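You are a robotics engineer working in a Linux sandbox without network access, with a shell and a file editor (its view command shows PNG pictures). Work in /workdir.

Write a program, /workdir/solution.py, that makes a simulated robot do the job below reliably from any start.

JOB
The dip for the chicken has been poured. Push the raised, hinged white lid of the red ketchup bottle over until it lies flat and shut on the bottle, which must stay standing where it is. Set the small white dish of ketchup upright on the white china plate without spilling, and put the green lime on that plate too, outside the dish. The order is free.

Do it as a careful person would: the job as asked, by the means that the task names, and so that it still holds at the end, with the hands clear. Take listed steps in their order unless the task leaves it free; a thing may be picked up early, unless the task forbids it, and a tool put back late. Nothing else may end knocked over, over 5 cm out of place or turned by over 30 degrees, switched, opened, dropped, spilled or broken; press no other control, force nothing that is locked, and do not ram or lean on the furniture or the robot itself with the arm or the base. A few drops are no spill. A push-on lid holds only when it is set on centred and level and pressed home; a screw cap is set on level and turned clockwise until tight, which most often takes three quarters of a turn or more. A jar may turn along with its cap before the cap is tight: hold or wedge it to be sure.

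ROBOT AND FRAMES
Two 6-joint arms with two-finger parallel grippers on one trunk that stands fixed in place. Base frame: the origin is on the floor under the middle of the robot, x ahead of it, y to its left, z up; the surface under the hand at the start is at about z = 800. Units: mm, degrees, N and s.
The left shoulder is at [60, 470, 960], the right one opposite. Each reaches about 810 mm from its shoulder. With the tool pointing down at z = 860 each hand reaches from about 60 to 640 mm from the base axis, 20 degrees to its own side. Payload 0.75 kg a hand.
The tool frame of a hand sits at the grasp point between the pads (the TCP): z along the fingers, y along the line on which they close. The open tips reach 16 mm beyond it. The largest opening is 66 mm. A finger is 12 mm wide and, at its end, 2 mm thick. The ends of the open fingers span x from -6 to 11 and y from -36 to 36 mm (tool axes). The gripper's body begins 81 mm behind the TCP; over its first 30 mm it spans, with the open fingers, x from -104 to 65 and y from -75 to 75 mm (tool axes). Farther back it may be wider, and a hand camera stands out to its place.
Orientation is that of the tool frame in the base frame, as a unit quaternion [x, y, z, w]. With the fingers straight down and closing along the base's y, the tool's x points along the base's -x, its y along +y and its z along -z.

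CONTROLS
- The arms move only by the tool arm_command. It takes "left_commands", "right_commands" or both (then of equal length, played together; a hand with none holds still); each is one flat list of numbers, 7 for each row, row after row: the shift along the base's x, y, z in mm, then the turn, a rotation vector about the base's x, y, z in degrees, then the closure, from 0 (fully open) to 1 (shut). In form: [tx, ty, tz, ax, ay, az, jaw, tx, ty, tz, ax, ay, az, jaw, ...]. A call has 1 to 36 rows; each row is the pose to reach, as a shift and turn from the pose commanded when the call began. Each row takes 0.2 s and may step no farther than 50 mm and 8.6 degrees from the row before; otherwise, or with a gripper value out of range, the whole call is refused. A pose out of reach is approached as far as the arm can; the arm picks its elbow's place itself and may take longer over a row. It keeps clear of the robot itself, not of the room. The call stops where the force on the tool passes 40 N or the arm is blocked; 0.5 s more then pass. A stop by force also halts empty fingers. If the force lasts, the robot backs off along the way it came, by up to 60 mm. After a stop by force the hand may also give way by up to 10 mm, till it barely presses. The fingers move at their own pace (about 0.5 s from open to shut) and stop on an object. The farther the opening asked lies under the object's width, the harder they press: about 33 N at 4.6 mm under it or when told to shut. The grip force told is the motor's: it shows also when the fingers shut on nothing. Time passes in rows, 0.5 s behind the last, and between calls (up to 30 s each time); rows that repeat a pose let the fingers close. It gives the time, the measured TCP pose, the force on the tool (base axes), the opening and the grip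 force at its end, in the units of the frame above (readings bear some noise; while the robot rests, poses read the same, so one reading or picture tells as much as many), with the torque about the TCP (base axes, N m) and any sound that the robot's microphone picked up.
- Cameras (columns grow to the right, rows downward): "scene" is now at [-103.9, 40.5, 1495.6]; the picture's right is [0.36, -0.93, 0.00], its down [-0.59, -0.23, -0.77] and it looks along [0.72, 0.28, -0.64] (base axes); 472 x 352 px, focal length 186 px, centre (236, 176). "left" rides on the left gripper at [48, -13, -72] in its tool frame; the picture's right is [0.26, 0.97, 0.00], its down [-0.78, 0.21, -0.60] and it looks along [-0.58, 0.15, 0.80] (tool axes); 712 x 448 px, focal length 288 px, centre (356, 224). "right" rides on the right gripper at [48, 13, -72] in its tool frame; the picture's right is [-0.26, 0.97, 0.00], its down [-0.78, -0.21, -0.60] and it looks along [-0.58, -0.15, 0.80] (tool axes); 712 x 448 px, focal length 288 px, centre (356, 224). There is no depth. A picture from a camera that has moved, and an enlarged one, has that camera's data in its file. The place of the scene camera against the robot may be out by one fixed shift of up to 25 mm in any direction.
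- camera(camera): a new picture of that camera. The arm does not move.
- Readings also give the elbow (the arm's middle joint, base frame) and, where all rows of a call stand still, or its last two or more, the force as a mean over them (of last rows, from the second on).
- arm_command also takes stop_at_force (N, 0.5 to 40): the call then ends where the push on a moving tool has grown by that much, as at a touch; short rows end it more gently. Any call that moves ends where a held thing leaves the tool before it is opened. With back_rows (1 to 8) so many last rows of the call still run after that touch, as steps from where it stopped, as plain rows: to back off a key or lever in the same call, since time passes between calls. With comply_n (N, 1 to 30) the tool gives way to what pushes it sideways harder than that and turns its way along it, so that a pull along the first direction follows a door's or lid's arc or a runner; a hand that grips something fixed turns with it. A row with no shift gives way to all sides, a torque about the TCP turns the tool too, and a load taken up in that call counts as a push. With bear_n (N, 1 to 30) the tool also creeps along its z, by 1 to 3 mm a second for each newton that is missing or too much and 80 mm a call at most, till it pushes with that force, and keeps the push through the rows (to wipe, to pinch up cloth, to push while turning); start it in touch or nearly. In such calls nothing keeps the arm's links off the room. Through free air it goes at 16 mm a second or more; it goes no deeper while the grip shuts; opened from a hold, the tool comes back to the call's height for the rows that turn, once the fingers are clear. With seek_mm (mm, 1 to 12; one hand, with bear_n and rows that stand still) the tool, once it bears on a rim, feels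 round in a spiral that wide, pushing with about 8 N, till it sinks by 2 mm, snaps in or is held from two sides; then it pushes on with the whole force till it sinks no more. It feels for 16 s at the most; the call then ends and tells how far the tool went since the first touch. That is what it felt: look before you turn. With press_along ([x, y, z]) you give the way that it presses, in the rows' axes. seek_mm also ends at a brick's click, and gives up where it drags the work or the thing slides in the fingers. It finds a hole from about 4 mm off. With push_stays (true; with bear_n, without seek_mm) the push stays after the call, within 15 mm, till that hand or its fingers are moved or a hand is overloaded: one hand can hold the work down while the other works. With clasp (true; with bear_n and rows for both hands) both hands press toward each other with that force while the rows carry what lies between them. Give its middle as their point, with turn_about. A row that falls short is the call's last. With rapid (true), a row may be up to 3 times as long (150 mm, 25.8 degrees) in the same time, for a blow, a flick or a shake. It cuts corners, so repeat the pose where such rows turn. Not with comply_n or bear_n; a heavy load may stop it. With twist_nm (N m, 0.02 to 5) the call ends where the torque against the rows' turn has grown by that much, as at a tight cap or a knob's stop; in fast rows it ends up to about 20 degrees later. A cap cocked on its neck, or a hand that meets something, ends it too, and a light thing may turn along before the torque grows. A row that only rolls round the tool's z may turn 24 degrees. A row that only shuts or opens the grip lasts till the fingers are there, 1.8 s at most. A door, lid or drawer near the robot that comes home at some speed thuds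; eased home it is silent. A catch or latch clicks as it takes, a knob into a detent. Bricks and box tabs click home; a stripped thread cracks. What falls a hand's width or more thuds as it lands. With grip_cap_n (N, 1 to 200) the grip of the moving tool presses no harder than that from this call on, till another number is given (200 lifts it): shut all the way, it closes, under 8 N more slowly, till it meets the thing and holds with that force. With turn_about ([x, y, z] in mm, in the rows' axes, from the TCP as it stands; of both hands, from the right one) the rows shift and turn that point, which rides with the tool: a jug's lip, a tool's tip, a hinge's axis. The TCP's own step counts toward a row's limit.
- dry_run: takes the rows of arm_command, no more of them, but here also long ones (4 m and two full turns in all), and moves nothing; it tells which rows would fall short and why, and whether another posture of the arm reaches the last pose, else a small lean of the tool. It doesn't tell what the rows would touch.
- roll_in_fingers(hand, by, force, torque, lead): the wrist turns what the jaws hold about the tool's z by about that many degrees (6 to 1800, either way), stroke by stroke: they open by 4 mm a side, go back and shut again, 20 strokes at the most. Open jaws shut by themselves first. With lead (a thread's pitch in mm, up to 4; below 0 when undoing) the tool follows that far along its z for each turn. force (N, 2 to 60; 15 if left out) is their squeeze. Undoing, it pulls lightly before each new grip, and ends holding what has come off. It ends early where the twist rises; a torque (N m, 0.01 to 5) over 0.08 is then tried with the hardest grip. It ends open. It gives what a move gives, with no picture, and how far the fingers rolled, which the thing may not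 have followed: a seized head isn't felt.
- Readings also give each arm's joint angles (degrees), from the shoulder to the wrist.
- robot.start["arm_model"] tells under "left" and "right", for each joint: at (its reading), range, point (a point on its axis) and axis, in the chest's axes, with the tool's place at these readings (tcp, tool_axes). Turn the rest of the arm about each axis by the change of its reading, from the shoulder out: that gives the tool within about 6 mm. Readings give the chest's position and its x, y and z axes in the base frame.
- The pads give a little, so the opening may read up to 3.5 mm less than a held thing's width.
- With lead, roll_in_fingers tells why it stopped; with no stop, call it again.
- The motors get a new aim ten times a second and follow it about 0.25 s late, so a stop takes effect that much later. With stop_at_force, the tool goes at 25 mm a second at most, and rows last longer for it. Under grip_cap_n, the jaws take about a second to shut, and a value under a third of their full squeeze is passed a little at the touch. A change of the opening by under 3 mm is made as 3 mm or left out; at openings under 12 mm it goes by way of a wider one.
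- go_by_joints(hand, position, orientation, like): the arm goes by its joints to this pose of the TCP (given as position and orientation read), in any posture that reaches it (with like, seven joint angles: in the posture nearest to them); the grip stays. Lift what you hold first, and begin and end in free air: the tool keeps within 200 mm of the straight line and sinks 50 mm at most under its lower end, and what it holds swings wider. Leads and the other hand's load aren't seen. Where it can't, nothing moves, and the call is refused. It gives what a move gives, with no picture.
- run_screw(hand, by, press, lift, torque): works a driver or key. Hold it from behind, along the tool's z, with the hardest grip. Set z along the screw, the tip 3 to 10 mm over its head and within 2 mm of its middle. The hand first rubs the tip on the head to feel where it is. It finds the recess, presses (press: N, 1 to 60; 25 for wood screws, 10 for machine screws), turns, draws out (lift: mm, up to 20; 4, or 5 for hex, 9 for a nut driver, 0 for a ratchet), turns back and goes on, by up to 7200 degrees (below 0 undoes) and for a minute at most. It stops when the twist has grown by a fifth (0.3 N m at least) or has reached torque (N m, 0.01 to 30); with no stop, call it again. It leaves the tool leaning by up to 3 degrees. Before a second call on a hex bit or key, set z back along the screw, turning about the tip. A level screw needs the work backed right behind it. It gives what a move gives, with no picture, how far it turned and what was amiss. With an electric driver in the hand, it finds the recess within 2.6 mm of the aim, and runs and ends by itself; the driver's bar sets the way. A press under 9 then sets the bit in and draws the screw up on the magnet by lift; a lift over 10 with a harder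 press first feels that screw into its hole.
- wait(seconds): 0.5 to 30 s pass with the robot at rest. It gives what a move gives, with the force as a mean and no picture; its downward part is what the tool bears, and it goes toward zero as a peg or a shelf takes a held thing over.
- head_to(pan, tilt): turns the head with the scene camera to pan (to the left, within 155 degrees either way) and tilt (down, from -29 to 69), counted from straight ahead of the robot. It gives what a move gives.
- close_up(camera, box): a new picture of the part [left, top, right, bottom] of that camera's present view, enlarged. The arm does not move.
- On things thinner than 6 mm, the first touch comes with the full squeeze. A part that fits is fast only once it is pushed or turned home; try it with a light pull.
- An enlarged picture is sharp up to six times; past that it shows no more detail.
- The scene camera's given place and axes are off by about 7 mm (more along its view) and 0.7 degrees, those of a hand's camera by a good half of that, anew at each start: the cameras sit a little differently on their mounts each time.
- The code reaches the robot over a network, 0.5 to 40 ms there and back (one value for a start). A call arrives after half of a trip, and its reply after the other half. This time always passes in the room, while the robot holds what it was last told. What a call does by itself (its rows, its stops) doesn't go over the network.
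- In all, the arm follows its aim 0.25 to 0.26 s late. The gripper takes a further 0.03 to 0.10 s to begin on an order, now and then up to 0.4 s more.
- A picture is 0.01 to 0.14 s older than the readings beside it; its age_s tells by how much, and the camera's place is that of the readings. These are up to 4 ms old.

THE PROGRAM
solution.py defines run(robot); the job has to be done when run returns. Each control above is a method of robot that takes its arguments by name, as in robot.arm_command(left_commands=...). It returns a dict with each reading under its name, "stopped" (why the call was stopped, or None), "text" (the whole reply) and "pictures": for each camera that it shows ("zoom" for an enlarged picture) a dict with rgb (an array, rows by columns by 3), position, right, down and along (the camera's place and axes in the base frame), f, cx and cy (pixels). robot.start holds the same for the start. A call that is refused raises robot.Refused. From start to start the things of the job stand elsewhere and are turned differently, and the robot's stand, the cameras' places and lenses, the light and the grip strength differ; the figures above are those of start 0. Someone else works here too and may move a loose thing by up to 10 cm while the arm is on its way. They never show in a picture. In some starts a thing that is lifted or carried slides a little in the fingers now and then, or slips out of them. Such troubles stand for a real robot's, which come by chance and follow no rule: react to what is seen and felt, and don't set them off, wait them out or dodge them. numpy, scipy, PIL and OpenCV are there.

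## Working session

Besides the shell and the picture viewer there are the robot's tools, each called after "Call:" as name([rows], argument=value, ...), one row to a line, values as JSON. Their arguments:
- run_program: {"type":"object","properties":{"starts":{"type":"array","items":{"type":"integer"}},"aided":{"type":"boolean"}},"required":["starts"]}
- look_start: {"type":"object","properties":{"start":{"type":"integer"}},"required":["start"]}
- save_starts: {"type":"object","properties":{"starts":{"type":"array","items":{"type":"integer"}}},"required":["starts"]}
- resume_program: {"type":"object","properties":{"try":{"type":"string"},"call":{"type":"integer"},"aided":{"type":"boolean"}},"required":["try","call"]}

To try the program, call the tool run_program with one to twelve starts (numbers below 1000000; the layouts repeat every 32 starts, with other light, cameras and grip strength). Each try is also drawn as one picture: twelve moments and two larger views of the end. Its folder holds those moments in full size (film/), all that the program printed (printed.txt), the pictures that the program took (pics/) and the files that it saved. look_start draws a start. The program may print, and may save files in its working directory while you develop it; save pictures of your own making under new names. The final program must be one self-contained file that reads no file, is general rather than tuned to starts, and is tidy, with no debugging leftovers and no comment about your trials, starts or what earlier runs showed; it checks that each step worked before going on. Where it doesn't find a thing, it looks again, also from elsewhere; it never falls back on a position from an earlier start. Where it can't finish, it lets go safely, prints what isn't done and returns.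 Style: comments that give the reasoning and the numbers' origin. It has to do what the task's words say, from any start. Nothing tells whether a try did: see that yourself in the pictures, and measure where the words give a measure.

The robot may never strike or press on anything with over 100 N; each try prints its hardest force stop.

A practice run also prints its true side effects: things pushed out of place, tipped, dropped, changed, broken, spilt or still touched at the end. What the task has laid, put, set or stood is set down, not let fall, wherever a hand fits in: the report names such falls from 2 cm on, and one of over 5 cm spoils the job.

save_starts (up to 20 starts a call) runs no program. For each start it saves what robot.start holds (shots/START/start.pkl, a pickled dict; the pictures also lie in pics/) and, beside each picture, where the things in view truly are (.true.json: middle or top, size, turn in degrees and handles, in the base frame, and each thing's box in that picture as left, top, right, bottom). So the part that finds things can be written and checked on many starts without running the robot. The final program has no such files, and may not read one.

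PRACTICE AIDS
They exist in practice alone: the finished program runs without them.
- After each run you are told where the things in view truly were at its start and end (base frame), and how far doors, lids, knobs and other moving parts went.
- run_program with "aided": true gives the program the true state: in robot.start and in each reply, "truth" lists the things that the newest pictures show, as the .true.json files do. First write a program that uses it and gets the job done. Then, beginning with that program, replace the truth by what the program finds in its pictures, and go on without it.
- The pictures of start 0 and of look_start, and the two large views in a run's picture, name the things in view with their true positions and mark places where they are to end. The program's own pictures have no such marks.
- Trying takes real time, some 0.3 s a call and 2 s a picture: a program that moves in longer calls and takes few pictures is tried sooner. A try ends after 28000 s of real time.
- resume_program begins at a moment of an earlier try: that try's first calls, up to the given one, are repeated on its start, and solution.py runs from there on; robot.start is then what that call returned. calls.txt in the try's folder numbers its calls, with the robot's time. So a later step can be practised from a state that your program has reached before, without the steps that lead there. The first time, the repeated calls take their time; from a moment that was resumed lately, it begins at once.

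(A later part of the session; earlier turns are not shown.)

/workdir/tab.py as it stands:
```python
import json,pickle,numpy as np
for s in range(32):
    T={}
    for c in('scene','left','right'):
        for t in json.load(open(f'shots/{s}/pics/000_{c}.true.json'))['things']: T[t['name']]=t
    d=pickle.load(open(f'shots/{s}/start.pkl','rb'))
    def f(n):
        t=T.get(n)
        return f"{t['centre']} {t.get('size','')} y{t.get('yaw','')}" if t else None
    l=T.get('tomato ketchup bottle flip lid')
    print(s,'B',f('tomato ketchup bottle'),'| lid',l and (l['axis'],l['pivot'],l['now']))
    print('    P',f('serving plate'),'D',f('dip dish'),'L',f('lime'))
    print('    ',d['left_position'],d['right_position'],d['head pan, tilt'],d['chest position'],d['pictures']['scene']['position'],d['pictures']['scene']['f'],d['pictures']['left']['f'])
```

```bash
cd /workdir; cat dev/p3.py
```

```text
# ------------------------------------------------------------------ the job

# The plate's well is about 130 mm across and the dish and the lime take 140 at
# the height of the dish's rim, so they go on opposite sides of the middle.
DISH_OFF_MIDDLE = 25.0
LIME_FROM_DISH = 73.0
LOW_CARRY = 36.0                  # clears the plate's rim (24 mm), and a slip falls little
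HIGH_CARRY = 66.0                 # clears a lime or a garlic bulb too
LIME_GRIP = 16.0                  # N: ample for a 70 g fruit, and no bruise


class Job:
    def __init__(self, robot):
        self.robot = robot
        self.arm = Arm(robot, "left")
        self.mount = np.zeros(3)        # the hand camera's shift on its mount
        self.scene_shift = np.zeros(3)  # from the head camera's places to the hand's
        self.at = {}                    # where each thing was last seen
        self.clutter = np.zeros((0, 3))
        self.wall = 600.0
        self.hinge, self.lid_angle = 0.0, 110.0
        self.lime_heading = 0.0
        self.dish_up = UP
        self.held = None

    # ---- looking

    def survey(self, *needed):
        """Find the things with the head camera, turning the head for those needed."""
        for pan, tilt in ((15, 50), (35, 55), (-5, 42), (20, 68)):
            self.robot.head_to(pan=pan, tilt=tilt)
            reply = self.robot.camera(camera="scene")
            view = View(reply["pictures"]["scene"])
            view.origin += self.scene_shift
            found = {}
            for thing in ("plate", "dish", "lime", "bottle"):
                place, score = spot(view, thing, np.array([380.0, 200.0, COUNTER]), 480)
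                log("survey", thing, place, round(score, 2))  # dev
                if score > 0.6:
                    found[thing] = place
            if self.scene_shift.any():
                found.pop("bottle", None)       # the hand camera has measured it better
            self.at.update(found)
            if all(thing in found for thing in needed):
                self.map_clutter(view)
                return
        raise Setback("could not find the " + " and the ".join(needed))

    def map_clutter(self, view):
        """Note all that stands out from the dark counter, and the wall on the left."""
        places = grid([450.0, 350.0, COUNTER + 15], 450)
        bright = cv2.medianBlur(view.sample(view.bright, view.pixel(places)), 5)
        ahead = abs(places[:, 0, 0] - 450) < 170
        stands_out = bright > 1.6 * np.percentile(bright[ahead], 35) + 12
        walled = (stands_out[ahead].mean(0) > 0.8) & (places[0, :, 1] > self.arm.shoulder[1])
        if walled.any():
            self.wall = places[0, walled.argmax(), 1]
        self.clutter = places[::2, ::2][stands_out[::2, ::2]]
        for thing, radius in (("plate", 112), ("dish", 58), ("lime", 45)):
            self.clutter = self.clutter[flat(self.clutter - self.at[thing]) > radius]
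        log("wall", self.wall, "clutter", len(self.clutter))  # dev

    def in_the_way(self, *others):
        """The clutter, with the outlines of these things added."""
        radius = {"plate": 95, "dish": 43, "lime": 29}
        return np.concatenate([self.clutter] + [self.at[o] + circle(radius[o], 0, 36) for o in others])

    def look(self, box=None):
        """A picture of the hand camera, placed as truly as is known."""
        arm = self.arm
        if box is None:
            reply = self.robot.camera(camera=arm.name)
        else:
            reply = self.robot.close_up(camera=arm.name, box=box)
        view = View(reply["pictures"][arm.name if box is None else "zoom"])
        view.origin = arm.p + arm.level @ (view.origin + arm.read_axes @ self.mount - arm.p)
        view.axes = arm.level @ view.axes
        for side in (-1, 1):
            view.hide(arm.p + finger(side, arm.width) @ arm.axes.T)
        PICS.append(dict(pic=reply["pictures"][arm.name if box is None else "zoom"], origin=view.origin.copy(), axes=view.axes.copy(), p=arm.p, R=arm.axes, w=arm.width, fits=[], truth=reply.get("truth"))); view.note = PICS[-1]["fits"]; truth(reply)  # dev
        return view

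    def best_fit(self, view, thing, model, extras, spread, least, tolerance=1.0):
        """Fit the thing where it was last seen, else where the picture suggests."""
        known = self.at["bottle" if thing == "cap" else thing]
        for searched in (False, True):
            place = spot(view, thing, known, 150)[0] if searched else known
            x, count, in_view = max(
                (fit(view, model, np.r_[place, extra], np.r_[30, 30, 30, spread], tolerance)
                 for extra in extras), key=lambda result: result[1])
            log(f"see {thing} #{len(PICS) - 1}", x, count, in_view, "searched" * searched); view.note.append((thing, x))  # dev
            # The size gives the distance, so a wrong thing comes out at a wrong height.
            if count >= max(least, 0.55 * in_view) and abs(x[2] - known[2]) < 28:
                return x
        return None

    def relevel(self, view, x):
        """What stands flat but looks tilted shows the tilt of the hand's readings."""
        back, arm = tipped(x).T, self.arm
        arm.level = back @ arm.level
        view.origin, view.axes = arm.p + back @ (view.origin - arm.p), back @ view.axes
        log("level", rotvec(arm.level))  # dev
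        return arm.p + back @ (x[:3] - arm.p)

    def see_plate(self, view, level=True):
        # With little of the rim in view its tilt is uncertain, and is kept as known.
        x = self.best_fit(view, "plate", plate_model(view), [(0, 0)], [5, 5] if level else [0.3, 0.3], 16)
        if x is None or flat(x[3:]) > 9:
            return False
        self.at["plate"] = self.relevel(view, x) if level else x[:3]
        return True

    def see_dish(self, view, level=False):
        x = self.best_fit(view, "dish", dish_model(view), [(0, 0)], [5, 5], 40)
        if x is None:
            return False
        level = level and flat(x[3:]) < 6
        self.at["dish"] = self.relevel(view, x) if level else x[:3]
        self.dish_up = UP if level else tipped(x) @ UP
        return True

    def see_lime(self, view):
        # A lime is only roughly an ellipsoid, hence the wider tolerance.
        headings = [(self.lime_heading + a,) for a in (0, 60, 120)]
        x = self.best_fit(view, "lime", lime_model(view), headings, [60], 22, 2.5)
        if x is None:
            return False
        self.at["lime"], self.lime_heading = x[:3], x[3]
        return True

    def see_cap(self, view):
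        guesses = [(self.hinge, self.lid_angle)]
        x = self.best_fit(view, "cap", cap_model(view), guesses, [8, 20], 45)
        if x is None:
            guesses = [(self.hinge, angle) for angle in (0, 30, 70, 110, 145)]
            guesses += [(self.hinge + a, 110) for a in range(30, 360, 30)]
            x = self.best_fit(view, "cap", cap_model(view), guesses, [8, 20], 45)
        if x is None:
            return False
        self.at["bottle"], self.lid_angle = x[:3], x[4]
        if self.lid_angle > 45:     # a lid that lies nearly flat doesn't show its hinge side
            self.hinge = x[3]
        return True

    def find(self, thing, vantage, see):
        """Go to look at a thing until it is seen where it was expected."""
        for _ in range(4):
            expected = self.at[thing]
            self.travel(*vantage(), opening=66.0)
            if not see(self.look()):
                self.stand_clear()
                self.survey(thing)
            elif flat(self.at[thing] - expected) < 25:
                return
        raise Setback("could not get a good look at the " + thing)

    # ---- choosing poses

    def room(self, p, axes):
        """The hand's distance from the bottle and the wall."""
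        points = p + hand_points(self.arm.width) @ axes.T
        if "bottle" not in self.at:
            return self.wall - points[:, 1].max()
        height = points[:, 2] - self.at["bottle"][2]
        # The body is 82 mm wide; a raised lid stands out by 47 mm and up to 240.
        radius, top = (47, 240) if self.lid_angle > 20 else (np.where(height < 170, 43, 25), 212)
        gap = np.hypot(np.maximum(flat(points - self.at["bottle"]) - radius, 0), np.maximum(height - top, 0))
        return min(gap.min(), self.wall - points[:, 1].max())

    def awkwardness(self, poses):
        """Small for poses with room round the hand and joints far from their ends."""
        worst = 0.0
        for pose in poses:
            q, room = self.arm.joints_for(*pose), self.room(*pose)
            if q is None or room < 10:
                return np.inf
            worst = max(worst, (q[5] / 110) ** 2 + (q[3] / 60) ** 2 + (max(35 - q[4], 0) / 15) ** 2
                        + (max(abs(q[2] - 100) - 52, 0) / 12) ** 2 + (max(50 - room, 0) / 15) ** 2)
        return worst

    def choose(self, options, what):
        """Of (poses, extra cost) pairs, the poses that suit the arm best."""
        costs = [self.awkwardness(poses) + extra for poses, extra in options]
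        if not np.isfinite(min(costs)):
            raise Setback("the arm cannot reach to " + what)
        log("choose", what, int(np.argmin(costs)), round(min(costs), 2))  # dev
        return options[int(np.argmin(costs))][0]

    def travel(self, p, axes, opening):
        """Take the empty hand to a pose: up, across by the joints, and down."""
        arm = self.arm
        least = min(25, self.room(arm.p, arm.axes) - 3, self.room(p, axes) - 3)
        for height in COUNTER + np.array([105, 135, 170, 210, 250, 290]):
            ends = [(np.maximum(e, [-np.inf, -np.inf, height]), a) for e, a in ((arm.p, arm.axes), (p, axes))]
            joints = [arm.joints_for(*end) for end in ends]
            if joints[0] is None or joints[1] is None:
                continue
            count = 2 + int(abs(joints[1] - joints[0]).max() / 4)
            across = [(e, arm.level @ a) for e, a in map(arm.pose_of, np.linspace(*joints, count))]
            if all(self.room(*pose) > least and pose[0][2] > COUNTER + 95 for pose in across):
                if ends[0][0][2] > arm.p[2] + 5:
                    arm.move(ends[0])       # the fingers open only once they are clear
                arm.opening = opening
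                arm.move(*across[1:], (p, axes), step=35.0)
                return
        raise Setback("no clear way for the hand")

    def stand_clear(self):
        """Lift the hand to the left, out of the head camera's view of the counter."""
        p = np.array([300.0, 400.0, COUNTER + 300])
        self.travel(p, lean(self.arm.towards(p)), opening=66.0)

    # ---- getting ready

    def park_right_hand(self):
        right = Arm(self.robot, "right")
        if right.p[1] > -400:       # it may start above the bottle
            right.move((np.array([280.0, -470.0, max(right.p[2], 1150.0)]), right.axes), step=35.0)

    def over_plate(self):
        """From here the whole plate shows, behind the fingertips."""
        towards = self.arm.towards(self.at["plate"])
        return self.choose([([(self.at["plate"] + 15 * UP - axes @ [-back, 17, 150], axes)], extra)
                            for axes, back, extra in (
                                (lean(towards + a, tilt), 52, tilt / 10)
                                for a in (0, -30, 30) for tilt in (0, 12, 24))], "the plate")[0]

    def calibrate(self):
        """Find the hand camera's true place from the fingertips, seen against the plate."""
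        arm = self.arm
        for opening in (44.0, 32.0, 38.0):
            self.find("plate", self.over_plate, self.see_plate)
            # The line of sight through the tips is to meet the plate's middle.
            p, axes = self.over_plate()
            arm.opening = opening
            arm.move((p + axes @ [18, 0, 22], axes))
            tips = np.concatenate([finger(side, arm.width)[:4] for side in (-1, 1)])
            window = np.concatenate([tips + [x, y, 0] for x in (-11, 11) for y in (-9, 9)])
            view = self.look(self.look().box(arm.p + window @ arm.axes.T))
            shift = mount_shift(view, arm.p, arm.axes, arm.width)
            if shift is not None:
                self.mount += shift
                self.see_plate(self.look())
                return
        raise Setback("the fingertips do not show against the plate")

    # ---- the lid

    def cap_vantage(self, distance):
        """The camera looks down at the cap at about 40 degrees, to have the counter behind it."""
        top = self.at["bottle"] + LID_TOP * UP
        towards = self.arm.towards(top)
        camera = top - distance * (0.77 * heading(towards) - 0.64 * UP)
        options = []
        for tilt in range(26, 60, 4):
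            axes = lean(towards - 8, tilt)
            options.append(([(camera - axes @ [48, -13, -72], axes)], tilt / 4))
        return self.choose(options, "look at the cap")[0]

    def shut_lid(self):
        arm = self.arm
        from_scene = self.at["bottle"]
        self.find("bottle", lambda: self.cap_vantage(200), self.see_cap)
        if not self.scene_shift.any():
            self.scene_shift = (self.at["bottle"] - from_scene) * [1, 1, 0]
            for thing in ("dish", "lime"):
                self.at[thing] = self.at[thing] + self.scene_shift
            self.clutter += self.scene_shift
        self.find("bottle", lambda: self.cap_vantage(165), self.see_cap)

        def behind_lid(angle, gap=0.0):
            """A point off the lid's top, 30 mm from the hinge: good leverage, yet over the bottle's foot."""
            point = HINGE + turn([0, 1, 0], angle) @ [-30, 0, LID_TOP - HINGE[2] + gap]
            return self.at["bottle"] + turn(UP, self.hinge) @ point

        start = behind_lid(max(self.lid_angle, 0), 28)
        points = [np.r_[start[:2], self.at["bottle"][2] + 265], start]
        points += [behind_lid(angle) for angle in np.arange(self.lid_angle, 14, -12)]
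        points += [behind_lid(0, 7), behind_lid(0, -4)]
        # The shut fingers lean out just as far as the reach needs, and touch with their lower corner.
        for tilt in range(44, 80, 3):
            leans = [lean(arm.towards(point), tilt) for point in points]
            poses = [(point - axes @ [5, 0, 16], axes) for point, axes in zip(points, leans)]
            joints = [arm.joints_for(*pose) for pose in poses]
            if all(q is not None and q[2] > 36 for q in joints):
                break
        else:
            raise Setback("the arm cannot reach behind the lid")
        log("lid tilt", tilt)  # dev

        arm.opening = 0.0
        arm.move(poses[0])
        arm.move(poses[1], step=10.0)
        arm.heard = ""
        arm.move(*poses[2:-1], step=6.0)
        truth(arm.reply)  # dev
        arm.move(poses[-1], step=3.0, free=False)
        truth(arm.reply)  # dev
        # The catch's force is unknown: press a little harder each time, till it clicks.
        rest, touch = arm.aim, arm.p
        for force in (2, 4, 6, 8, 11, 14, 17, 20, 24, 28):
            if "click" in arm.heard or np.linalg.norm(arm.p - touch) > 9:   # or the bottle gives way
                break
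            arm.press(rest, force)
        clicked = "click" in arm.heard
        arm.send(np.linspace(arm.aim, rest, 4)[1:])
        arm.move((poses[-1][0] + 40 * UP, poses[-1][1]), step=10.0)
        self.lid_angle = 0.0
        self.find("bottle", lambda: self.cap_vantage(165), self.see_cap)
        # Resting on its catch, the lid stands about 5 degrees open.
        if self.lid_angle > (8 if clicked else 1.5):
            raise Setback("the lid is still open")

    # ---- the dish

    def dish_poses(self, axes):
        """To look from, to start in from, and to pinch the wall.  axes lean like the wall."""
        out = heading(bearing(-axes[:, 2]))
        dish = self.at["dish"]
        pinch = dish + PINCH[0] * out + PINCH[1] * UP - 16 * axes[:, 2]
        return [(p, axes) for p in (dish + 110 * UP + 20 * out, pinch - 30 * axes[:, 2], pinch)]

    def dish_vantage(self):
        """The dish is wider than the gripper opens, so it is taken by the wall, on a free side."""
        things = self.in_the_way("lime", "plate")
        options = []
        for out in range(0, 360, 15):
            gap = flat(things - self.at["dish"] - 62 * heading(out)).min()
            for roll in (90, -90):
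                axes = lean(out + 180, WALL_SLOPE) @ turn(UP, roll)
                options.append((self.dish_poses(axes), (max(45 - gap, 0) / 10) ** 2))
        p, self.grasp_axes = self.choose(options, "the dish")[0]
        return p, self.grasp_axes

    def pick_dish(self):
        arm = self.arm
        self.find("dish", self.dish_vantage, lambda view: self.see_dish(view, level=True))
        arm.opening = 24.0
        arm.move(self.dish_poses(self.grasp_axes)[1], step=15.0)
        # Stopping short once lets the last millimetres be measured and made without turning round.
        for short in (6.0, 0.0):
            expected = self.at["dish"]
            if not self.see_dish(self.look(), level=True) or flat(self.at["dish"] - expected) > 9:
                raise Setback("the dish is not where it was")
            p, axes = self.dish_poses(self.grasp_axes)[2]
            arm.move((p - short * axes[:, 2], axes), step=8.0)
        self.see_dish(self.look())  # dev
        arm.grip(0.0, rows=4, grip_cap_n=200)
        self.see_dish(self.look())  # dev
        self.held = "dish"
        ground = self.at["dish"]
        arm.move((arm.p + 14 * UP, arm.axes), step=5.0)
        self.at["dish"] = ground + 14 * UP

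    def dish_in_hand(self, view):
        """Gives a function: the hand's pose that holds the dish level at a place."""
        arm = self.arm
        seen = self.see_dish(view)
        dish = self.at["dish"]
        # It hangs by its wall, so the fingertips must still be under the rim and on the wall.
        tips = arm.p + 16 * arm.axes[:, 2] - dish
        height = tips @ self.dish_up
        log("dish in hand: tips at height", round(height, 1), "radius", round(np.linalg.norm(tips - height * self.dish_up), 1), "up", self.dish_up * 57.3)  # dev
        if not seen or height > 31 or np.linalg.norm(tips) > 58:
            self.held = None
            raise Setback("the dish is not in the fingers")
        view.hide(dish + DISH)
        axes = turn(np.cross(self.dish_up, UP), np.degrees(1)) @ arm.axes
        offset = arm.axes.T @ (dish - arm.p)
        return lambda place, swing=0.0: (place - turn(UP, swing) @ axes @ offset, turn(UP, swing) @ axes)

    def carry_height(self, thing, goal, radius, *others):
        """Low, unless something stands close to the straight way."""
        start = self.at[thing]
        things = self.in_the_way(*others)
        gaps = np.array([flat(things - place) for place in np.linspace(start, goal, 20)])
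        passed = gaps.min(0) < np.minimum(radius + 30, np.minimum(gaps[0], gaps[-1]) - 3)
        return HIGH_CARRY if passed.any() else LOW_CARRY

    def dish_goal(self):
        """The far side of the plate, square to the bottle, which leaves room for the lime's grip."""
        plate = self.at["plate"]
        side = heading(bearing(self.at["bottle"] - plate) + 90)
        return plate + DISH_OFF_MIDDLE * side * np.sign(side[0]) + PLATE_FLOOR * UP

    def carry(self, thing, pose_at, goal, height, swings):
        """Carry the thing at this height to above the goal, turning only about the vertical."""
        arm = self.arm
        start = self.at[thing]
        lifted = np.r_[start[:2], max(start[2], self.at["plate"][2] + height)]
        above = np.r_[goal[:2], self.at["plate"][2] + height]
        options = []
        for swing, extra in swings:
            way = [pose_at(lifted + s * (above - lifted), s * swing) for s in np.linspace(0, 1, 7)]
            options.append((way + [pose_at(goal, swing)], extra))
        way = self.choose(options, "carry the " + thing)[:-1]
        arm.move(way[0], step=8.0)
        arm.move(*way[1:], step=14.0)
        self.at[thing] = above

    def place_dish(self):
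        arm = self.arm
        pose_at = self.dish_in_hand(self.look())
        goal = self.dish_goal()
        height = self.carry_height("dish", goal, 60, "lime")
        self.carry("dish", pose_at, goal, height, [(a, (a / 60) ** 2) for a in range(-150, 151, 15)])
        for gap in (14.0, -2.5):
            view = self.look()
            pose_at = self.dish_in_hand(view)
            expected = self.at["plate"]
            if not self.see_plate(view, level=False):
                self.survey("plate")
                raise Setback("the plate is not where it was")
            if flat(self.at["plate"] - expected) > 15:
                raise Setback("the plate is not where it was")
            arm.move(pose_at(self.dish_goal() + gap * UP), step=4.0, free=gap > 0)
            self.at["dish"] = self.dish_goal() + max(gap, 0) * UP
        view = self.look(); self.see_dish(view); self.see_plate(view, False)  # dev
        arm.grip(20.0)
        self.held = None
        arm.move((arm.p - 35 * arm.axes[:, 2], arm.axes), step=8.0)
        truth(arm.reply)  # dev

    # ---- the lime

    def lime_poses(self, axes):
        """To look from, to start in from, and to grip.

        The tips end 10 mm under the lime's middle: deep enough to hold, and
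        above the plate's slope when they open again.
        """
        grip = self.at["lime"] + (LIME_HEIGHT / 2 - 10) * UP - 16 * axes[:, 2]
        return [(grip - back * axes[:, 2], axes) for back in (90, 48, 0)]

    def lime_vantage(self):
        """The fingers close across the lime's short axis, leaning only if the reach needs it."""
        options = [(self.lime_poses(lean(self.lime_heading + end + skew, tilt)),
                    (tilt / 12) ** 2 + (skew / 8) ** 2)
                   for end in (0, 180) for skew in (0, -15, 15) for tilt in (0, 12, -12, 24, -24)]
        p, self.grasp_axes = self.choose(options, "the lime")[0]
        return p, self.grasp_axes

    def pick_lime(self):
        arm = self.arm
        self.find("lime", self.lime_vantage, self.see_lime)
        self.travel(*self.lime_vantage(), opening=66.0)
        arm.move(self.lime_poses(self.grasp_axes)[1], step=15.0)
        expected = self.at["lime"]
        if not self.see_lime(self.look()) or flat(self.at["lime"] - expected) > 15:
            raise Setback("the lime is not where it was")
        p, axes = self.lime_poses(self.grasp_axes)[2]
        arm.move((p - 36 * axes[:, 2], axes), (p, axes), step=8.0)
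        self.see_lime(self.look())  # dev
        arm.grip(0.0, rows=6, grip_cap_n=LIME_GRIP)
        if arm.width < 35:
            raise Setback("the fingers missed the lime")
        self.held = "lime"
        arm.move((arm.p + 14 * UP, arm.axes), step=5.0)
        self.at["lime"] = self.at["lime"] + 14 * UP

    def lime_in_hand(self, view):
        """Gives a function: the hand's pose that holds the lime at a place."""
        arm = self.arm
        if arm.width < 35:
            self.held = None
            raise Setback("the lime is not in the fingers")
        self.see_lime(view)
        view.hide(self.at["lime"] + LIME_HEIGHT / 2 * UP + LIME)
        axes, offset = arm.axes, self.at["lime"] - arm.p
        log("lime in hand", axes.T @ (offset + LIME_HEIGHT / 2 * UP))  # dev
        return lambda place, swing=0.0: (place - turn(UP, swing) @ offset, turn(UP, swing) @ axes)

    def lime_goal(self):
        """Across the plate's middle from the dish."""
        plate, dish = self.at["plate"], self.dish_on_plate
        return plate + dish - LIME_FROM_DISH * heading(bearing(dish)) + PLATE_FLOOR * UP

    def place_lime(self):
        arm = self.arm
        pose_at = self.lime_in_hand(self.look())
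        goal = self.lime_goal()
        # One end points at the dish, so that neither finger comes between the two.
        along = (bearing(self.dish_on_plate) - bearing(arm.axes[:, 0]) + 90) % 180 - 90
        swings = [(along + a + skew, (skew / 8) ** 2) for a in (0, -180, 180) for skew in (0, -15, 15)]
        self.carry("lime", pose_at, goal, self.carry_height("lime", goal, 40, "dish"), swings)
        for gap in (22.0, -2.0):
            view = self.look()
            pose_at = self.lime_in_hand(view)
            expected = self.at["plate"]
            if not self.see_plate(view, level=False):
                self.survey("plate")
                raise Setback("the plate is not where it was")
            if flat(self.at["plate"] - expected) > 15:
                raise Setback("the plate is not where it was")
            arm.move(pose_at(self.lime_goal() + gap * UP), step=4.0, free=gap > 0)
            self.at["lime"] = self.lime_goal() + max(gap, 0) * UP
        view = self.look(); self.see_lime(view); self.see_plate(view, False)  # dev
        arm.grip(min(arm.width + 13, 66.0))
        self.held = None
        arm.move((arm.p - 55 * arm.axes[:, 2], arm.axes), step=8.0)
        truth(arm.reply)  # dev

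    # ---- checking

    def served(self):
        """Look at the plate, and tell which things are on it as they should be."""
        self.find("plate", self.over_plate, self.see_plate)
        view, plate, done = self.look(), self.at["plate"], set()
        if flat(self.at["dish"] - plate) < 120 and self.see_dish(view):
            self.dish_on_plate = (self.at["dish"] - plate) * [1, 1, 0]
            log("dish on plate", self.at["dish"] - plate, self.dish_up * 57.3)  # dev
            if flat(self.dish_on_plate) < 45 and flat(self.dish_up) < np.sin(np.radians(10)):
                done.add("dish")
        if flat(self.at["lime"] - plate) < 120 and self.see_lime(view):
            lime = self.at["lime"]
            log("lime on plate", lime - plate, flat(lime - self.at["dish"]))  # dev
            if flat(lime - plate) < 75 and flat(lime - self.at["dish"]) > 55:
                done.add("lime")
        return done

    def serve(self, thing):
        pick, place = {"dish": (self.pick_dish, self.place_dish), "lime": (self.pick_lime, self.place_lime)}[thing]
        if self.held != thing:
            pick()
        place()
        if thing not in self.served():
            raise Setback("the %s is not well on the plate" % thing)

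    def attempt(self, step, *arguments):
        for _ in range(4):
            try:
                step(*arguments)
                return True
            except (Setback, self.robot.Refused) as trouble:
                print("%s: %s" % (step.__name__, trouble))
                log("SETBACK", step.__name__, trouble)  # dev
        return False


def run(robot):
    job = Job(robot)
    try:  # dev
        job.park_right_hand()
        job.attempt(job.survey, "plate", "dish", "lime", "bottle")
        job.attempt(job.calibrate)
        job.attempt(job.shut_lid)
        job.attempt(job.serve, "dish")
        job.attempt(job.serve, "lime")
        job.stand_clear()
    finally:  # dev
        pickle.dump(dict(pics=PICS, data=DATA), open("log.pkl", "wb"))  # dev
```

```bash
cd /workdir; cat last.sh; ls runs | tail -5; cat runs/012_start1/log.txt | cut -c1-200 | sed -n 1,140p
```

```text
#!/bin/bash
cd /workdir; cut -c1-${2:-175} $(ls -d runs/*start${1:-*} | tail -1)/log.txt
010_start29
010_start7
010_start9
011_start1
012_start1
survey plate [440. 185. 800.] 0.99
survey dish [434. 392. 800.] 0.88
survey lime [278. 224. 800.] 0.98
survey bottle [410.   5. 800.] 0.96
wall 677.0 clutter 6039
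choose the plate 3 0.08
  t=7.4 to [403.9 226.1 965. ] err [-0.3  1.1 -1.7] [ 0.1 -0.1 -0. ] F [ 2.3 -1.6  6. ] w 66.1 q [ 35  14  90   0  76 -32] [-1  1  1  0 -1 -1]
      TRUE  plate [430, 187, 812] y-90 t0 | bottle [400, 7, 898] y-90 t0 | ip lid [431, 7, 1014] ang 110.0 | lime [272, 227, 823] y-135 t0 | p dish [427, 396, 815] y150 t0
see plate #0 [428.4 173.4 801.1  -2.7   1.4] 60 60 
level [ 2.7 -1.4  0. ]
choose the plate 3 0.1
  t=8.6 to [390.2 239.4 942.5] err [-0.2 -0.5  0.4] [ 0.1  0.2 -0.2] F [ 13.6 -11.3   0.7] w 43.9 q [ 34  12  98   3  71 -35] [-1 -1  1  1 -1 -1]
      TRUE  plate [430, 187, 812] y-90 t0 | bottle [400, 7, 898] y-90 t0 | ip lid [431, 7, 1014] ang 110.0 | lime [272, 227, 823] y-135 t0 | p dish [427, 396, 815] y150 t0
      TRUE  plate [430, 187, 812] y-90 t0 | bottle [400, 7, 898] y-90 t0 | ip lid [431, 7, 1014] ang 110.0 | lime [272, 227, 823] y-135 t0 | p dish [427, 396, 815] y150 t0
mount [ 0.5  1.1 -2.3] [-0.1  0.   0.1  0.1 -0.1  0.   0.   0.  -0.   0. ]
      TRUE  plate [430, 187, 812] y-90 t0 | bottle [400, 7, 898] y-90 t0 | ip lid [431, 7, 1014] ang 110.0 | lime [272, 227, 823] y-135 t0 | p dish [427, 396, 815] y150 t0
see plate #3 [434.6 183.5 803.   -0.1   0. ] 50 50 
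level [ 2.7 -1.4 -0. ]
choose look at the cap 0 6.68
  t=12.1 to [ 364.9   69.  1091.3] err [0.3 1.8 2.4] [-0.4 -0.2  0.2] F [ 2.8 -2.8 -3.3] w 66.1 q [ 50  10  75   8  68 -12] [ 1 -1 -1  1 -1  1]
      TRUE  plate [430, 187, 812] y-90 t0 | bottle [400, 7, 898] y-90 t0 | ip lid [431, 7, 1014] ang 110.0 | lime [272, 227, 823] y-135 t0 | p dish [427, 396, 815] y150 t0
see cap #4 [402.5   1.1 800.4   2.5 109.9] 131 144 
choose look at the cap 3 11.39
  t=14.1 to [ 377.8   37.3 1085.8] err [-0.4 -0.  -1.4] [-0.   0.1 -0. ] F [  9.1 -10.7   3.8] w 66.1 q [ 50  10  81  12  51 -15] [ 1  0  1  1 -1 -1]
      TRUE  plate [430, 187, 812] y-90 t0 | bottle [400, 7, 898] y-90 t0 | ip lid [431, 7, 1014] ang 110.0 | lime [272, 227, 823] y-135 t0 | p dish [427, 396, 815] y150 t0
see cap #5 [402.5   3.5 801.9   2.9 110.7] 132 144 
lid tilt 44
  t=15.9 to [ 463.6   12.4 1081.8] err [ 1.1 -0.1  1.6] [-0.3 -0.2  0.1] F [-12.5  13.2  -5.5] w 0.0 q [48 22 66  4 46 -1] [-1  1 -1 -1 -1  1]
  t=17.8 to [ 463.6   12.4 1028.5] err [2.  1.7 2.2] [-0.1 -0.2  0. ] F [ 2.3 -2.7  7.4] w 0.0 q [48 23 75  4 37 -2] [ 0  1  1  1 -1 -1]
  t=23.0 to [ 388.2    9.1 1030.8] err [-1.  -0.1 -1.9] [ 0.6 -0.1 -0.2] F [ 11.9 -14.6   2.2] w 0.0 q [54 14 89  5 32 -3] [ 1 -1  1  1 -1 -1]
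      TRUE  plate [430, 187, 812] y-90 t0 | bottle [400, 7, 898] y-90 t0 | ip lid [400, 7, 1002] ang 4.8 | lime [272, 227, 823] y-135 t0 | p dish [427, 396, 815] y150 t0
   !! ['heard: click'] None
  t=24.5 to [ 388.2    9.1 1019.8] err [ 2.2 -0.3  5.9] [-0.9 -0.2  0.3] F [ 2.9 -3.6 11.3] w 0.0 q [53 14 90  5 30 -3] [-1  1  1  1 -1  0]
      TRUE  plate [430, 187, 812] y-90 t0 | bottle [400, 7, 898] y-90 t0 | ip lid [400, 7, 1000] ang -0.0 | lime [272, 227, 823] y-135 t0 | p dish [427, 396, 815] y150 t0
  t=27.1 to [ 388.2    9.1 1059.8] err [ 0.1 -0.1  1.7] [-0.4  0.1  0.3] F [ 1.2  0.1 -8.4] w 0.0 q [54 13 84  4 37 -2] [ 1 -1 -1 -1  1  1]
choose look at the cap 0 6.58
  t=29.6 to [ 374.2   46.3 1070.8] err [ 0.6  0.2 -1.1] [0.1 0.2 0.6] F [-12.1  13.1  -8.1] w 66.1 q [ 51  16  72   8  66 -12] [-1  1 -1  1  1 -1]
      TRUE  plate [430, 187, 812] y-90 t0 | bottle [400, 7, 898] y-90 t0 | ip lid [400, 7, 1000] ang -0.0 | lime [272, 227, 823] y-135 t0 | p dish [427, 396, 815] y150 t0
see cap #6 [405.1  -1.2 795.4   2.6   0. ] 63 74 
choose the dish 32 0.12
  t=34.7 to [416.5 370.7 910. ] err [-0.3 -0.1 -1. ] [-0.1  0.1  0.1] F [13.6 -7.  -2.1] w 66.1 q [ 23   8 112 -17  60   2] [-1 -1  1 -1 -1  1]
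      TRUE  plate [430, 187, 812] y-90 t0 | bottle [400, 7, 898] y-90 t0 | ip lid [400, 7, 1000] ang -0.0 | lime [272, 227, 823] y-135 t0 | p dish [427, 396, 815] y150 t0
see dish #7 [425.8 392.1 797.9  -0.8  -0.6] 144 144 
level [ 3.5 -0.8 -0. ]
  t=36.3 to [398.6 348.7 861.3] err [-0.4  0.3  0.2] [ 0.1  0.2 -0.1] F [ 3.  -0.3  6.2] w 24.5 q [ 28  11 118 -19  51  10] [ 1  1  1 -1 -1  1]
      TRUE  plate [430, 187, 812] y-90 t0 | bottle [400, 7, 898] y-90 t0 | ip lid [400, 7, 1000] ang -0.0 | lime [272, 227, 823] y-135 t0 | p dish [427, 396, 815] y150 t0
see dish #8 [421.1 396.4 798.7   0.4  -0.3] 98 113 
level [ 3.1 -0.5 -0. ]
  t=37.9 to [398.5 357.5 838.6] err [-0.1  0.4 -0. ] [-0.   0.3  0. ] F [ 2.5 -2.4  6.1] w 24.5 q [ 27  14 120 -21  47  11] [-1  1  1 -1 -1  1]
      TRUE  plate [430, 187, 812] y-90 t0 | bottle [400, 7, 898] y-90 t0 | ip lid [400, 7, 1000] ang -0.0 | lime [272, 227, 823] y-135 t0 | p dish [427, 396, 815] y150 t0
see dish #9 [421.4 396.8 798.5   0.1  -0.2] 95 112 
level [ 3.  -0.2 -0. ]
  t=38.8 to [399.9 359.7 833. ] err [ 0.  -0.2 -0.2] [ 0.1 -0.2 -0.2] F [ 1.7 -2.4  5.9] w 24.5 q [ 27  14 120 -22  45  12] [-1  1  1 -1 -1  1]
      TRUE  plate [430, 187, 812] y-90 t0 | bottle [400, 7, 898] y-90 t0 | ip lid [400, 7, 1000] ang -0.0 | lime [272, 227, 823] y-135 t0 | p dish [427, 396, 815] y150 t0
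see dish #10 [421.2 397.  798.2   0.   -0.1] 95 112 
grip 0.0 -> 2.3 32.4
      TRUE  plate [430, 187, 812] y-90 t0 | bottle [400, 7, 898] y-90 t0 | ip lid [400, 7, 1000] ang -0.0 | lime [272, 227, 823] y-135 t0 | p dish [428, 394, 817] y146 t4
      TRUE  plate [430, 187, 812] y-90 t0 | bottle [400, 7, 898] y-90 t0 | ip lid [400, 7, 1000] ang -0.0 | lime [272, 227, 823] y-135 t0 | p dish [428, 394, 817] y146 t4
see dish #11 [421.7 395.7 800.1   4.9   0. ] 67 79 
  t=41.8 to [399.9 359.8 846.1] err [-0.3  1.  -2.3] [0. 0. 0.] F [ -0.3   0.2 -11.8] w 2.3 q [ 26  13 120 -22  47  12] [ 0 -1 -1  1  1 -1]
      TRUE  plate [430, 187, 812] y-90 t0 | bottle [400, 7, 898] y-90 t0 | ip lid [400, 7, 1000] ang -0.0 | lime [272, 227, 823] y-135 t0 | p dish [428, 395, 828] y146 t3
see dish #12 [421.4 396.5 811.3   4.5   0.3] 65 78 
dish in hand: tips at height 19.6 radius 35.6 up [ 0.3 -4.4 57.1]
choose carry the dish 6 1.56
  t=43.4 to [399.4 363.4 874. ] err [-0.4  0.1  0.1] [-0.3  0.1  0. ] F [  0.6  -1.3 -10.3] w 2.2 q [ 24   7 120 -15  48   4] [-1 -1 -1  1  1 -1]
  t=47.8 to [419.7 182.3 874. ] err [ 1.8 -2.   0.7] [-0.3 -0.3 -0.2] F [-10.9  10.2  -0.1] w 2.2 q [ 41  19 102  -8  44 -43] [ 1  1 -1  1 -1 -1]
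      TRUE  plate [430, 187, 812] y-90 t0 | bottle [400, 7, 898] y-90 t0 | ip lid [400, 7, 1000] ang -0.0 | lime [272, 227, 823] y-135 t0 | p dish [464, 175, 854] y87 t1
see dish #13 [461.4 177.6 839.4  -0.2   0.7] 62 78 
dish in hand: tips at height 19.4 radius 36.1 up [ 0.7  0.2 57.3]
see plate #13 [426.3 183.8 801.6  -0.    0. ] 14 14 
see plate #13 [428.1 180.4 801.9   0.    0. ] 5 14 searched
survey plate [431. 185. 800.] 0.73
survey dish [500. 161. 800.] 0.36
survey lime [269. 221. 800.] 0.98
survey bottle [404.  -1. 800.] 0.97
wall 677.0 clutter 5513
SETBACK serve the plate is not where it was
      TRUE  plate [430, 187, 812] y-90 t0 | bottle [400, 7, 898] y-90 t0 | ip lid [400, 7, 1000] ang -0.0 | lime [272, 227, 823] y-135 t0 | p dish [465, 175, 854] y87 t1
see dish #14 [461.6 177.1 839.5  -0.3   0.7] 61 78 
dish in hand: tips at height 19.3 radius 36.3 up [ 0.7  0.3 57.3]
choose carry the dish 10 0.74
  t=50.2 to [421.1 180.1 874.2] err [-0.8  1.2 -2.3] [0.2 0.2 0.1] F [ 13.6 -10.8  -4.5] w 2.2 q [ 41  19 103  -8  43 -42] [ 1 -1  1 -1 -1  1]
  t=52.1 to [415.2 184.6 870.7] err [-1.2 -0.2 -0.3] [-0.   0.2  0.2] F [ 12.6 -10.7  -5. ] w 2.2 q [ 41  18 105  -9  42 -42] [ 1 -1  1  0 -1  1]
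      TRUE  plate [430, 187, 812] y-90 t0 | bottle [400, 7, 898] y-90 t0 | ip lid [400, 7, 1000] ang -0.0 | lime [272, 227, 823] y-135 t0 | p dish [457, 179, 850] y87 t1
see dish #15 [453.9 182.  835.4  -0.    0.3] 57 78 
dish in hand: tips at height 19.4 radius 35.8 up [ 0.3  0.  57.3]
see plate #15 [426.7 184.9 801.4  -0.    0. ] 15 15 
see plate #15 [428.2 181.8 802.    0.    0. ] 6 17 searched
survey plate [428. 185. 800.] 0.71
survey dish [488. 164. 800.] 0.34
survey lime [269. 221. 800.] 0.98
survey bottle [404.  -1. 800.] 0.97
wall 677.0 clutter 5629
SETBACK serve the plate is not where it was
      TRUE  plate [430, 187, 812] y-90 t0 | bottle [400, 7, 898] y-90 t0 | ip lid [400, 7, 1000] ang -0.0 | lime [272, 227, 823] y-135 t0 | p dish [457, 179, 850] y87 t1
see dish #16 [453.7 182.1 835.4  -0.    0.3] 55 78 
dish in hand: tips at height 19.4 radius 35.6 up [ 0.3  0.  57.3]
choose carry the dish 10 0.34
  t=54.5 to [413.8 184.4 870.8] err [-1.  -0.3  0.1] [-0.3  0.3  0.5] F [13.3 -9.6 -4.1] w 2.2 q [ 42  18 105  -9  42 -41] [ 1 -1  1  0 -1  1]
  t=56.4 to [412.9 184.3 870.8] err [-1.4 -0.4 -0.7] [-0.3  0.3  0.5] F [ 13.3 -10.5  -4.4] w 2.2 q [ 42  18 105  -9  42 -41] [1 0 1 0 0 0]
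      TRUE  plate [430, 187, 812] y-90 t0 | bottle [400, 7, 898] y-90 t0 | ip lid [400, 7, 1000] ang -0.0 | lime [272, 227, 823] y-135 t0 | p dish [455, 179, 849] y87 t1
see dish #17 [451.7 181.8 834.8  -0.4   0.3] 53 78 
dish in hand: tips at height 19.7 radius 36.1 up [ 0.3  0.4 57.3]
see plate #17 [426.8 184.9 801.1  -0.    0. ] 14 15 
see plate #17 [426.8 184.9 801.1  -0.    0. ] 14 15 searched
survey plate [428. 185. 800.] 0.71
survey dish [485. 164. 800.] 0.29
survey lime [269. 221. 800.] 0.98
survey bottle [404.  -1. 800.] 0.97
wall 677.0 clutter 5660
SETBACK serve the plate is not where it was
      TRUE  plate [430, 187, 812] y-90 t0 | bottle [400, 7, 898] y-90 t0 | ip lid [400, 7, 1000] ang -0.0 | lime [272, 227, 823] y-135 t0 | p dish [455, 179, 849] y87 t1
see dish #18 [451.5 181.8 835.   -0.4   0.4] 54 78 
dish in hand: tips at height 19.5 radius 35.8 up [ 0.4  0.4 57.3]
choose carry the dish 10 0.4
  t=58.8 to [411.3 183.6 870.9] err [ 0.7  0.8 -0.4] [-0.1 -0.1  0.2] F [10.3 -7.7 -5.3] w 2.2 q [ 42  18 105 -10  42 -40] [ 1  0  0 -1  0  1]
  t=60.8 to [412.6 183.7 870.9] err [0.7 0.6 0.6] [0.1 0.  0.2] F [-11.6   8.9  -1.2] w 2.2 q [ 42  18 105 -10  42 -40] [-1  1 -1  0  1  0]
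      TRUE  plate [430, 187, 812] y-90 t0 | bottle [400, 7, 898] y-90 t0 | ip lid [400, 7, 1000] ang -0.0 | lime [272, 227, 823] y-135 t0 | p dish [457, 180, 851] y87 t1
see dish #19 [454.  182.8 836.6   0.2  -0.1] 60 79 
dish in hand: tips at height 19.6 radius 36.3 up [-0.1 -0.2 57.3]
see plate #19 [426.7 184.8 801.   -0.    0. ] 14 15 
see plate #19 [428.1 181.8 801.6   0.    0. ] 6 17 searched
survey plate [428. 185. 800.] 0.72
survey dish [491. 164. 800.] 0.27
survey lime [269. 221. 800.] 0.98
survey bottle [404.  -1. 800.] 0.97
wall 677.0 clutter 5619
SETBACK serve the plate is not where it was
choose the lime 0 0.19
  t=63.3 to [413.3 184.3 905. ] err [-0.5  0.3 -0.1] [-0.2  0.2 -0. ] F [ -1.   -0.5 -10.3] w 2.2 q [ 42  15 102  -9  48 -42] [ 0 -1 -1  1  1 -1]
  t=68.8 to [269. 221. 919.] err [ 0.7 -0.4  2.3] [-0.3 -0.6 -0.1] F [ 9.2 -9.7 -2.1] w 66.1 q [ 49  -2 120   2  59  47] [ 1 -1  1  1  1  1]
      TRUE  plate [430, 187, 812] y-90 t0 | bottle [400, 7, 898] y-90 t0 | ip lid [400, 7, 1000] ang -0.0 | lime [272, 227, 823] y-135 t0 | p dish [455, 180, 821] y88 t0
see lime #20 [267.3 223.8 800.7  47.9] 72 72 
choose the lime 15 0.61
  t=76.7 to [267.3 223.8 919.7] err [-0.2  0.8  0.9] [-0.2  0.1  0.3] F [ 8.5 -9.5  0.5] w 66.1 q [ 48  -2 120   3  60 -85] [-1 -1  1  0  0 -1]
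  t=78.0 to [267.3 223.8 877.7] err [ 0.8 -1.   0.4] [-0.1 -0.5 -0.2] F [ 2.9 -0.7  6.4] w 66.1 q [ 49   3 124   2  51 -85] [ 1  1  1  0 -1 -1]
      TRUE  plate [430, 187, 812] y-90 t0 | bottle [400, 7, 898] y-90 t0 | ip lid [400, 7, 1000] ang -0.0 | lime [272, 227, 823] y-135 t0 | p dish [455, 180, 821] y88 t0
see lime #21 [266.  224.2 804.5  46.2] 67 72 
  t=80.3 to [266.  224.2 833.5] err [-0.4  0.4 -0.1] [-0.1  0.2 -0.2] F [ 1.  -2.7  5.8] w 66.1 q [ 49   9 127   3  42 -86] [-1  1  1  1 -1 -1]
      TRUE  plate [430, 187, 812] y-90 t0 | bottle [400, 7, 898] y-90 t0 | ip lid [400, 7, 1000] ang -0.0 | lime [272, 227, 823] y-135 t0 | p dish [455, 180, 821] y88 t0
```

```bash
cd /workdir; cat dev/show.py; cat dev/t.py; cat dev/tab.py; ls dev; ls runs/012_start1 runs/012_start1/film
```

```text
from t import *
# show.py run ncols scale [indices]
D=pickle.load(open(glob.glob(f'../runs/{sys.argv[1]}*/log.pkl')[0],'rb')); ims=[]
idx=eval(sys.argv[4]) if len(sys.argv)>4 else range(len(D['pics']))
for k in idx:
    if k>=len(D['pics']): continue
    e=D['pics'][k]; v=hview(e)
    for th,x in dict(e['fits']).items(): draw(v,th,x)
    im=np.zeros((448,712,3),np.uint8); h,w=v.rgb.shape[:2]; im[:h,:w]=v.rgb[:448,:712]; im=im[:330,90:620].copy(); cv2.putText(im,str(k),(3,25),0,.9,(255,255,0),2); ims.append(im)
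sheet(ims,int(sys.argv[2]),float(sys.argv[3]))
import os,sys,glob,json
os.chdir('/tmp'); exec(open('/workdir/solution.py').read()); os.chdir('/workdir/dev')
from PIL import Image
def loadpic(f):
    p=json.load(open(f[:-4]+'.json')); p={k:np.array(v) for k,v in p.items()}; p['rgb']=np.array(Image.open(f).convert('RGB')); return p
MODELS=dict(plate=plate_model,dish=dish_model,lime=lime_model,cap=cap_model)
def hview(e):
    v=View(e['pic']); v.origin,v.axes=e['origin'].copy(),e['axes'].copy(); v.rgb=e['pic']['rgb'].copy(); v.note=[]
    for s in(-1,1): v.hide(e['p']+finger(s,e['w'])@e['R'].T)
    return v
def draw(v,thing,x,col=(0,255,255)):
    im=v.rgb
    for sh,P,keep in MODELS[thing](v)(x):
        Q=P[support(v,P).argmax(0)]
        for u in v.pixel(Q[keep(Q)]):
            u=np.round(u).astype(int)
            if 0<=u[0]<im.shape[1]-1 and 0<=u[1]<im.shape[0]-1: im[u[1]:u[1]+2,u[0]:u[0]+2]=col
    return im
def sheet(ims,n,sc=1,f='/tmp/m.png'):
    ims=[cv2.resize(i,None,fx=sc,fy=sc,interpolation=cv2.INTER_AREA if sc<1 else cv2.INTER_NEAREST) for i in ims]
    while len(ims)%n: ims.append(ims[0]*0)
    Image.fromarray(np.vstack([np.hstack(ims[i:i+n]) for i in range(0,len(ims),n)])).save(f)
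an1.py
an2.py
an3.py
an4.py
an5.py
an6.py
cal1.pkl
cal1.py
cal2.py
e1.py
e2.py
e3.py
e4.py
e5.py
kin.py
lib0.py
lib1.py
lib2.py
mk.sh
ortho.py
p1.py
p2.py
p3.py
see.py
show.py
t.py
t1.py
t2.py
t3.py
t4.py
tip1.py
tip2.py
vis0.py
runs/012_start1:
calls.txt
film
film.png
log.pkl
log.txt
pics
printed.txt
solution.py

runs/012_start1/film:
00_0s.png
01_3s.png
02_14s.png
03_23s.png
04_35s.png
05_40s.png
06_49s.png
07_53s.png
08_62s.png
09_69s.png
10_83s.png
11_84s.pngcat: dev/tab.py: No such file or directory
```

```bash
cd /workdir/dev; python show.py 012 3 .9 "[6,9,11,12,13,17]"; sed -n 141,200p ../runs/012_start1/log.txt | grep -v TRUE | cut -c1-170; cat ../runs/012_start1/printed.txt | tail -20; cat ../tab.py | head -30
```

```text
see lime #22 [268.  225.6 803.2  47.4] 60 70 
grip 0.0 -> 44.3 14.5
  t=84.2 to [265.6 224.9 847. ] err [-0.8  1.5 -1.6] [0.4 0.2 0. ] F [ -0.2   0.4 -10.7] w 44.3 q [ 49   7 126   3  45 -86] [ 0 -1 -1  0  1  0]
see lime #23 [264.9 227.8 815.6  42.8] 42 54 
lime in hand [ 1.1 -0.8  6.8]
Traceback (most recent call last):
  File "solution.py", line 1028, in run
    job.attempt(job.serve, "lime")
    ~~~~~~~~~~~^^^^^^^^^^^^^^^^^^^
  File "solution.py", line 1012, in attempt
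    step(*arguments)
    ~~~~^^^^^^^^^^^^
  File "solution.py", line 1005, in serve
    place()
    ~~~~~^^
  File "solution.py", line 961, in place_lime
    goal = self.lime_goal()
  File "solution.py", line 955, in lime_goal
    plate, dish = self.at["plate"], self.dish_on_plate
                                    ^^^^^^^^^^^^^^^^^^
AttributeError: 'Job' object has no attribute 'dish_on_plate'
import json,pickle,numpy as np
for s in range(32):
    T={}
    for c in('scene','left','right'):
        for t in json.load(open(f'shots/{s}/pics/000_{c}.true.json'))['things']: T[t['name']]=t
    d=pickle.load(open(f'shots/{s}/start.pkl','rb'))
    def f(n):
        t=T.get(n)
        return f"{t['centre']} {t.get('size','')} y{t.get('yaw','')}" if t else None
    l=T.get('tomato ketchup bottle flip lid')
    print(s,'B',f('tomato ketchup bottle'),'| lid',l and (l['axis'],l['pivot'],l['now']))
    print('    P',f('serving plate'),'D',f('dip dish'),'L',f('lime'))
    print('    ',d['left_position'],d['right_position'],d['head pan, tilt'],d['chest position'],d['pictures']['scene']['position'],d['pictures']['scene']['f'],d['pictures']['left']['f'])
```

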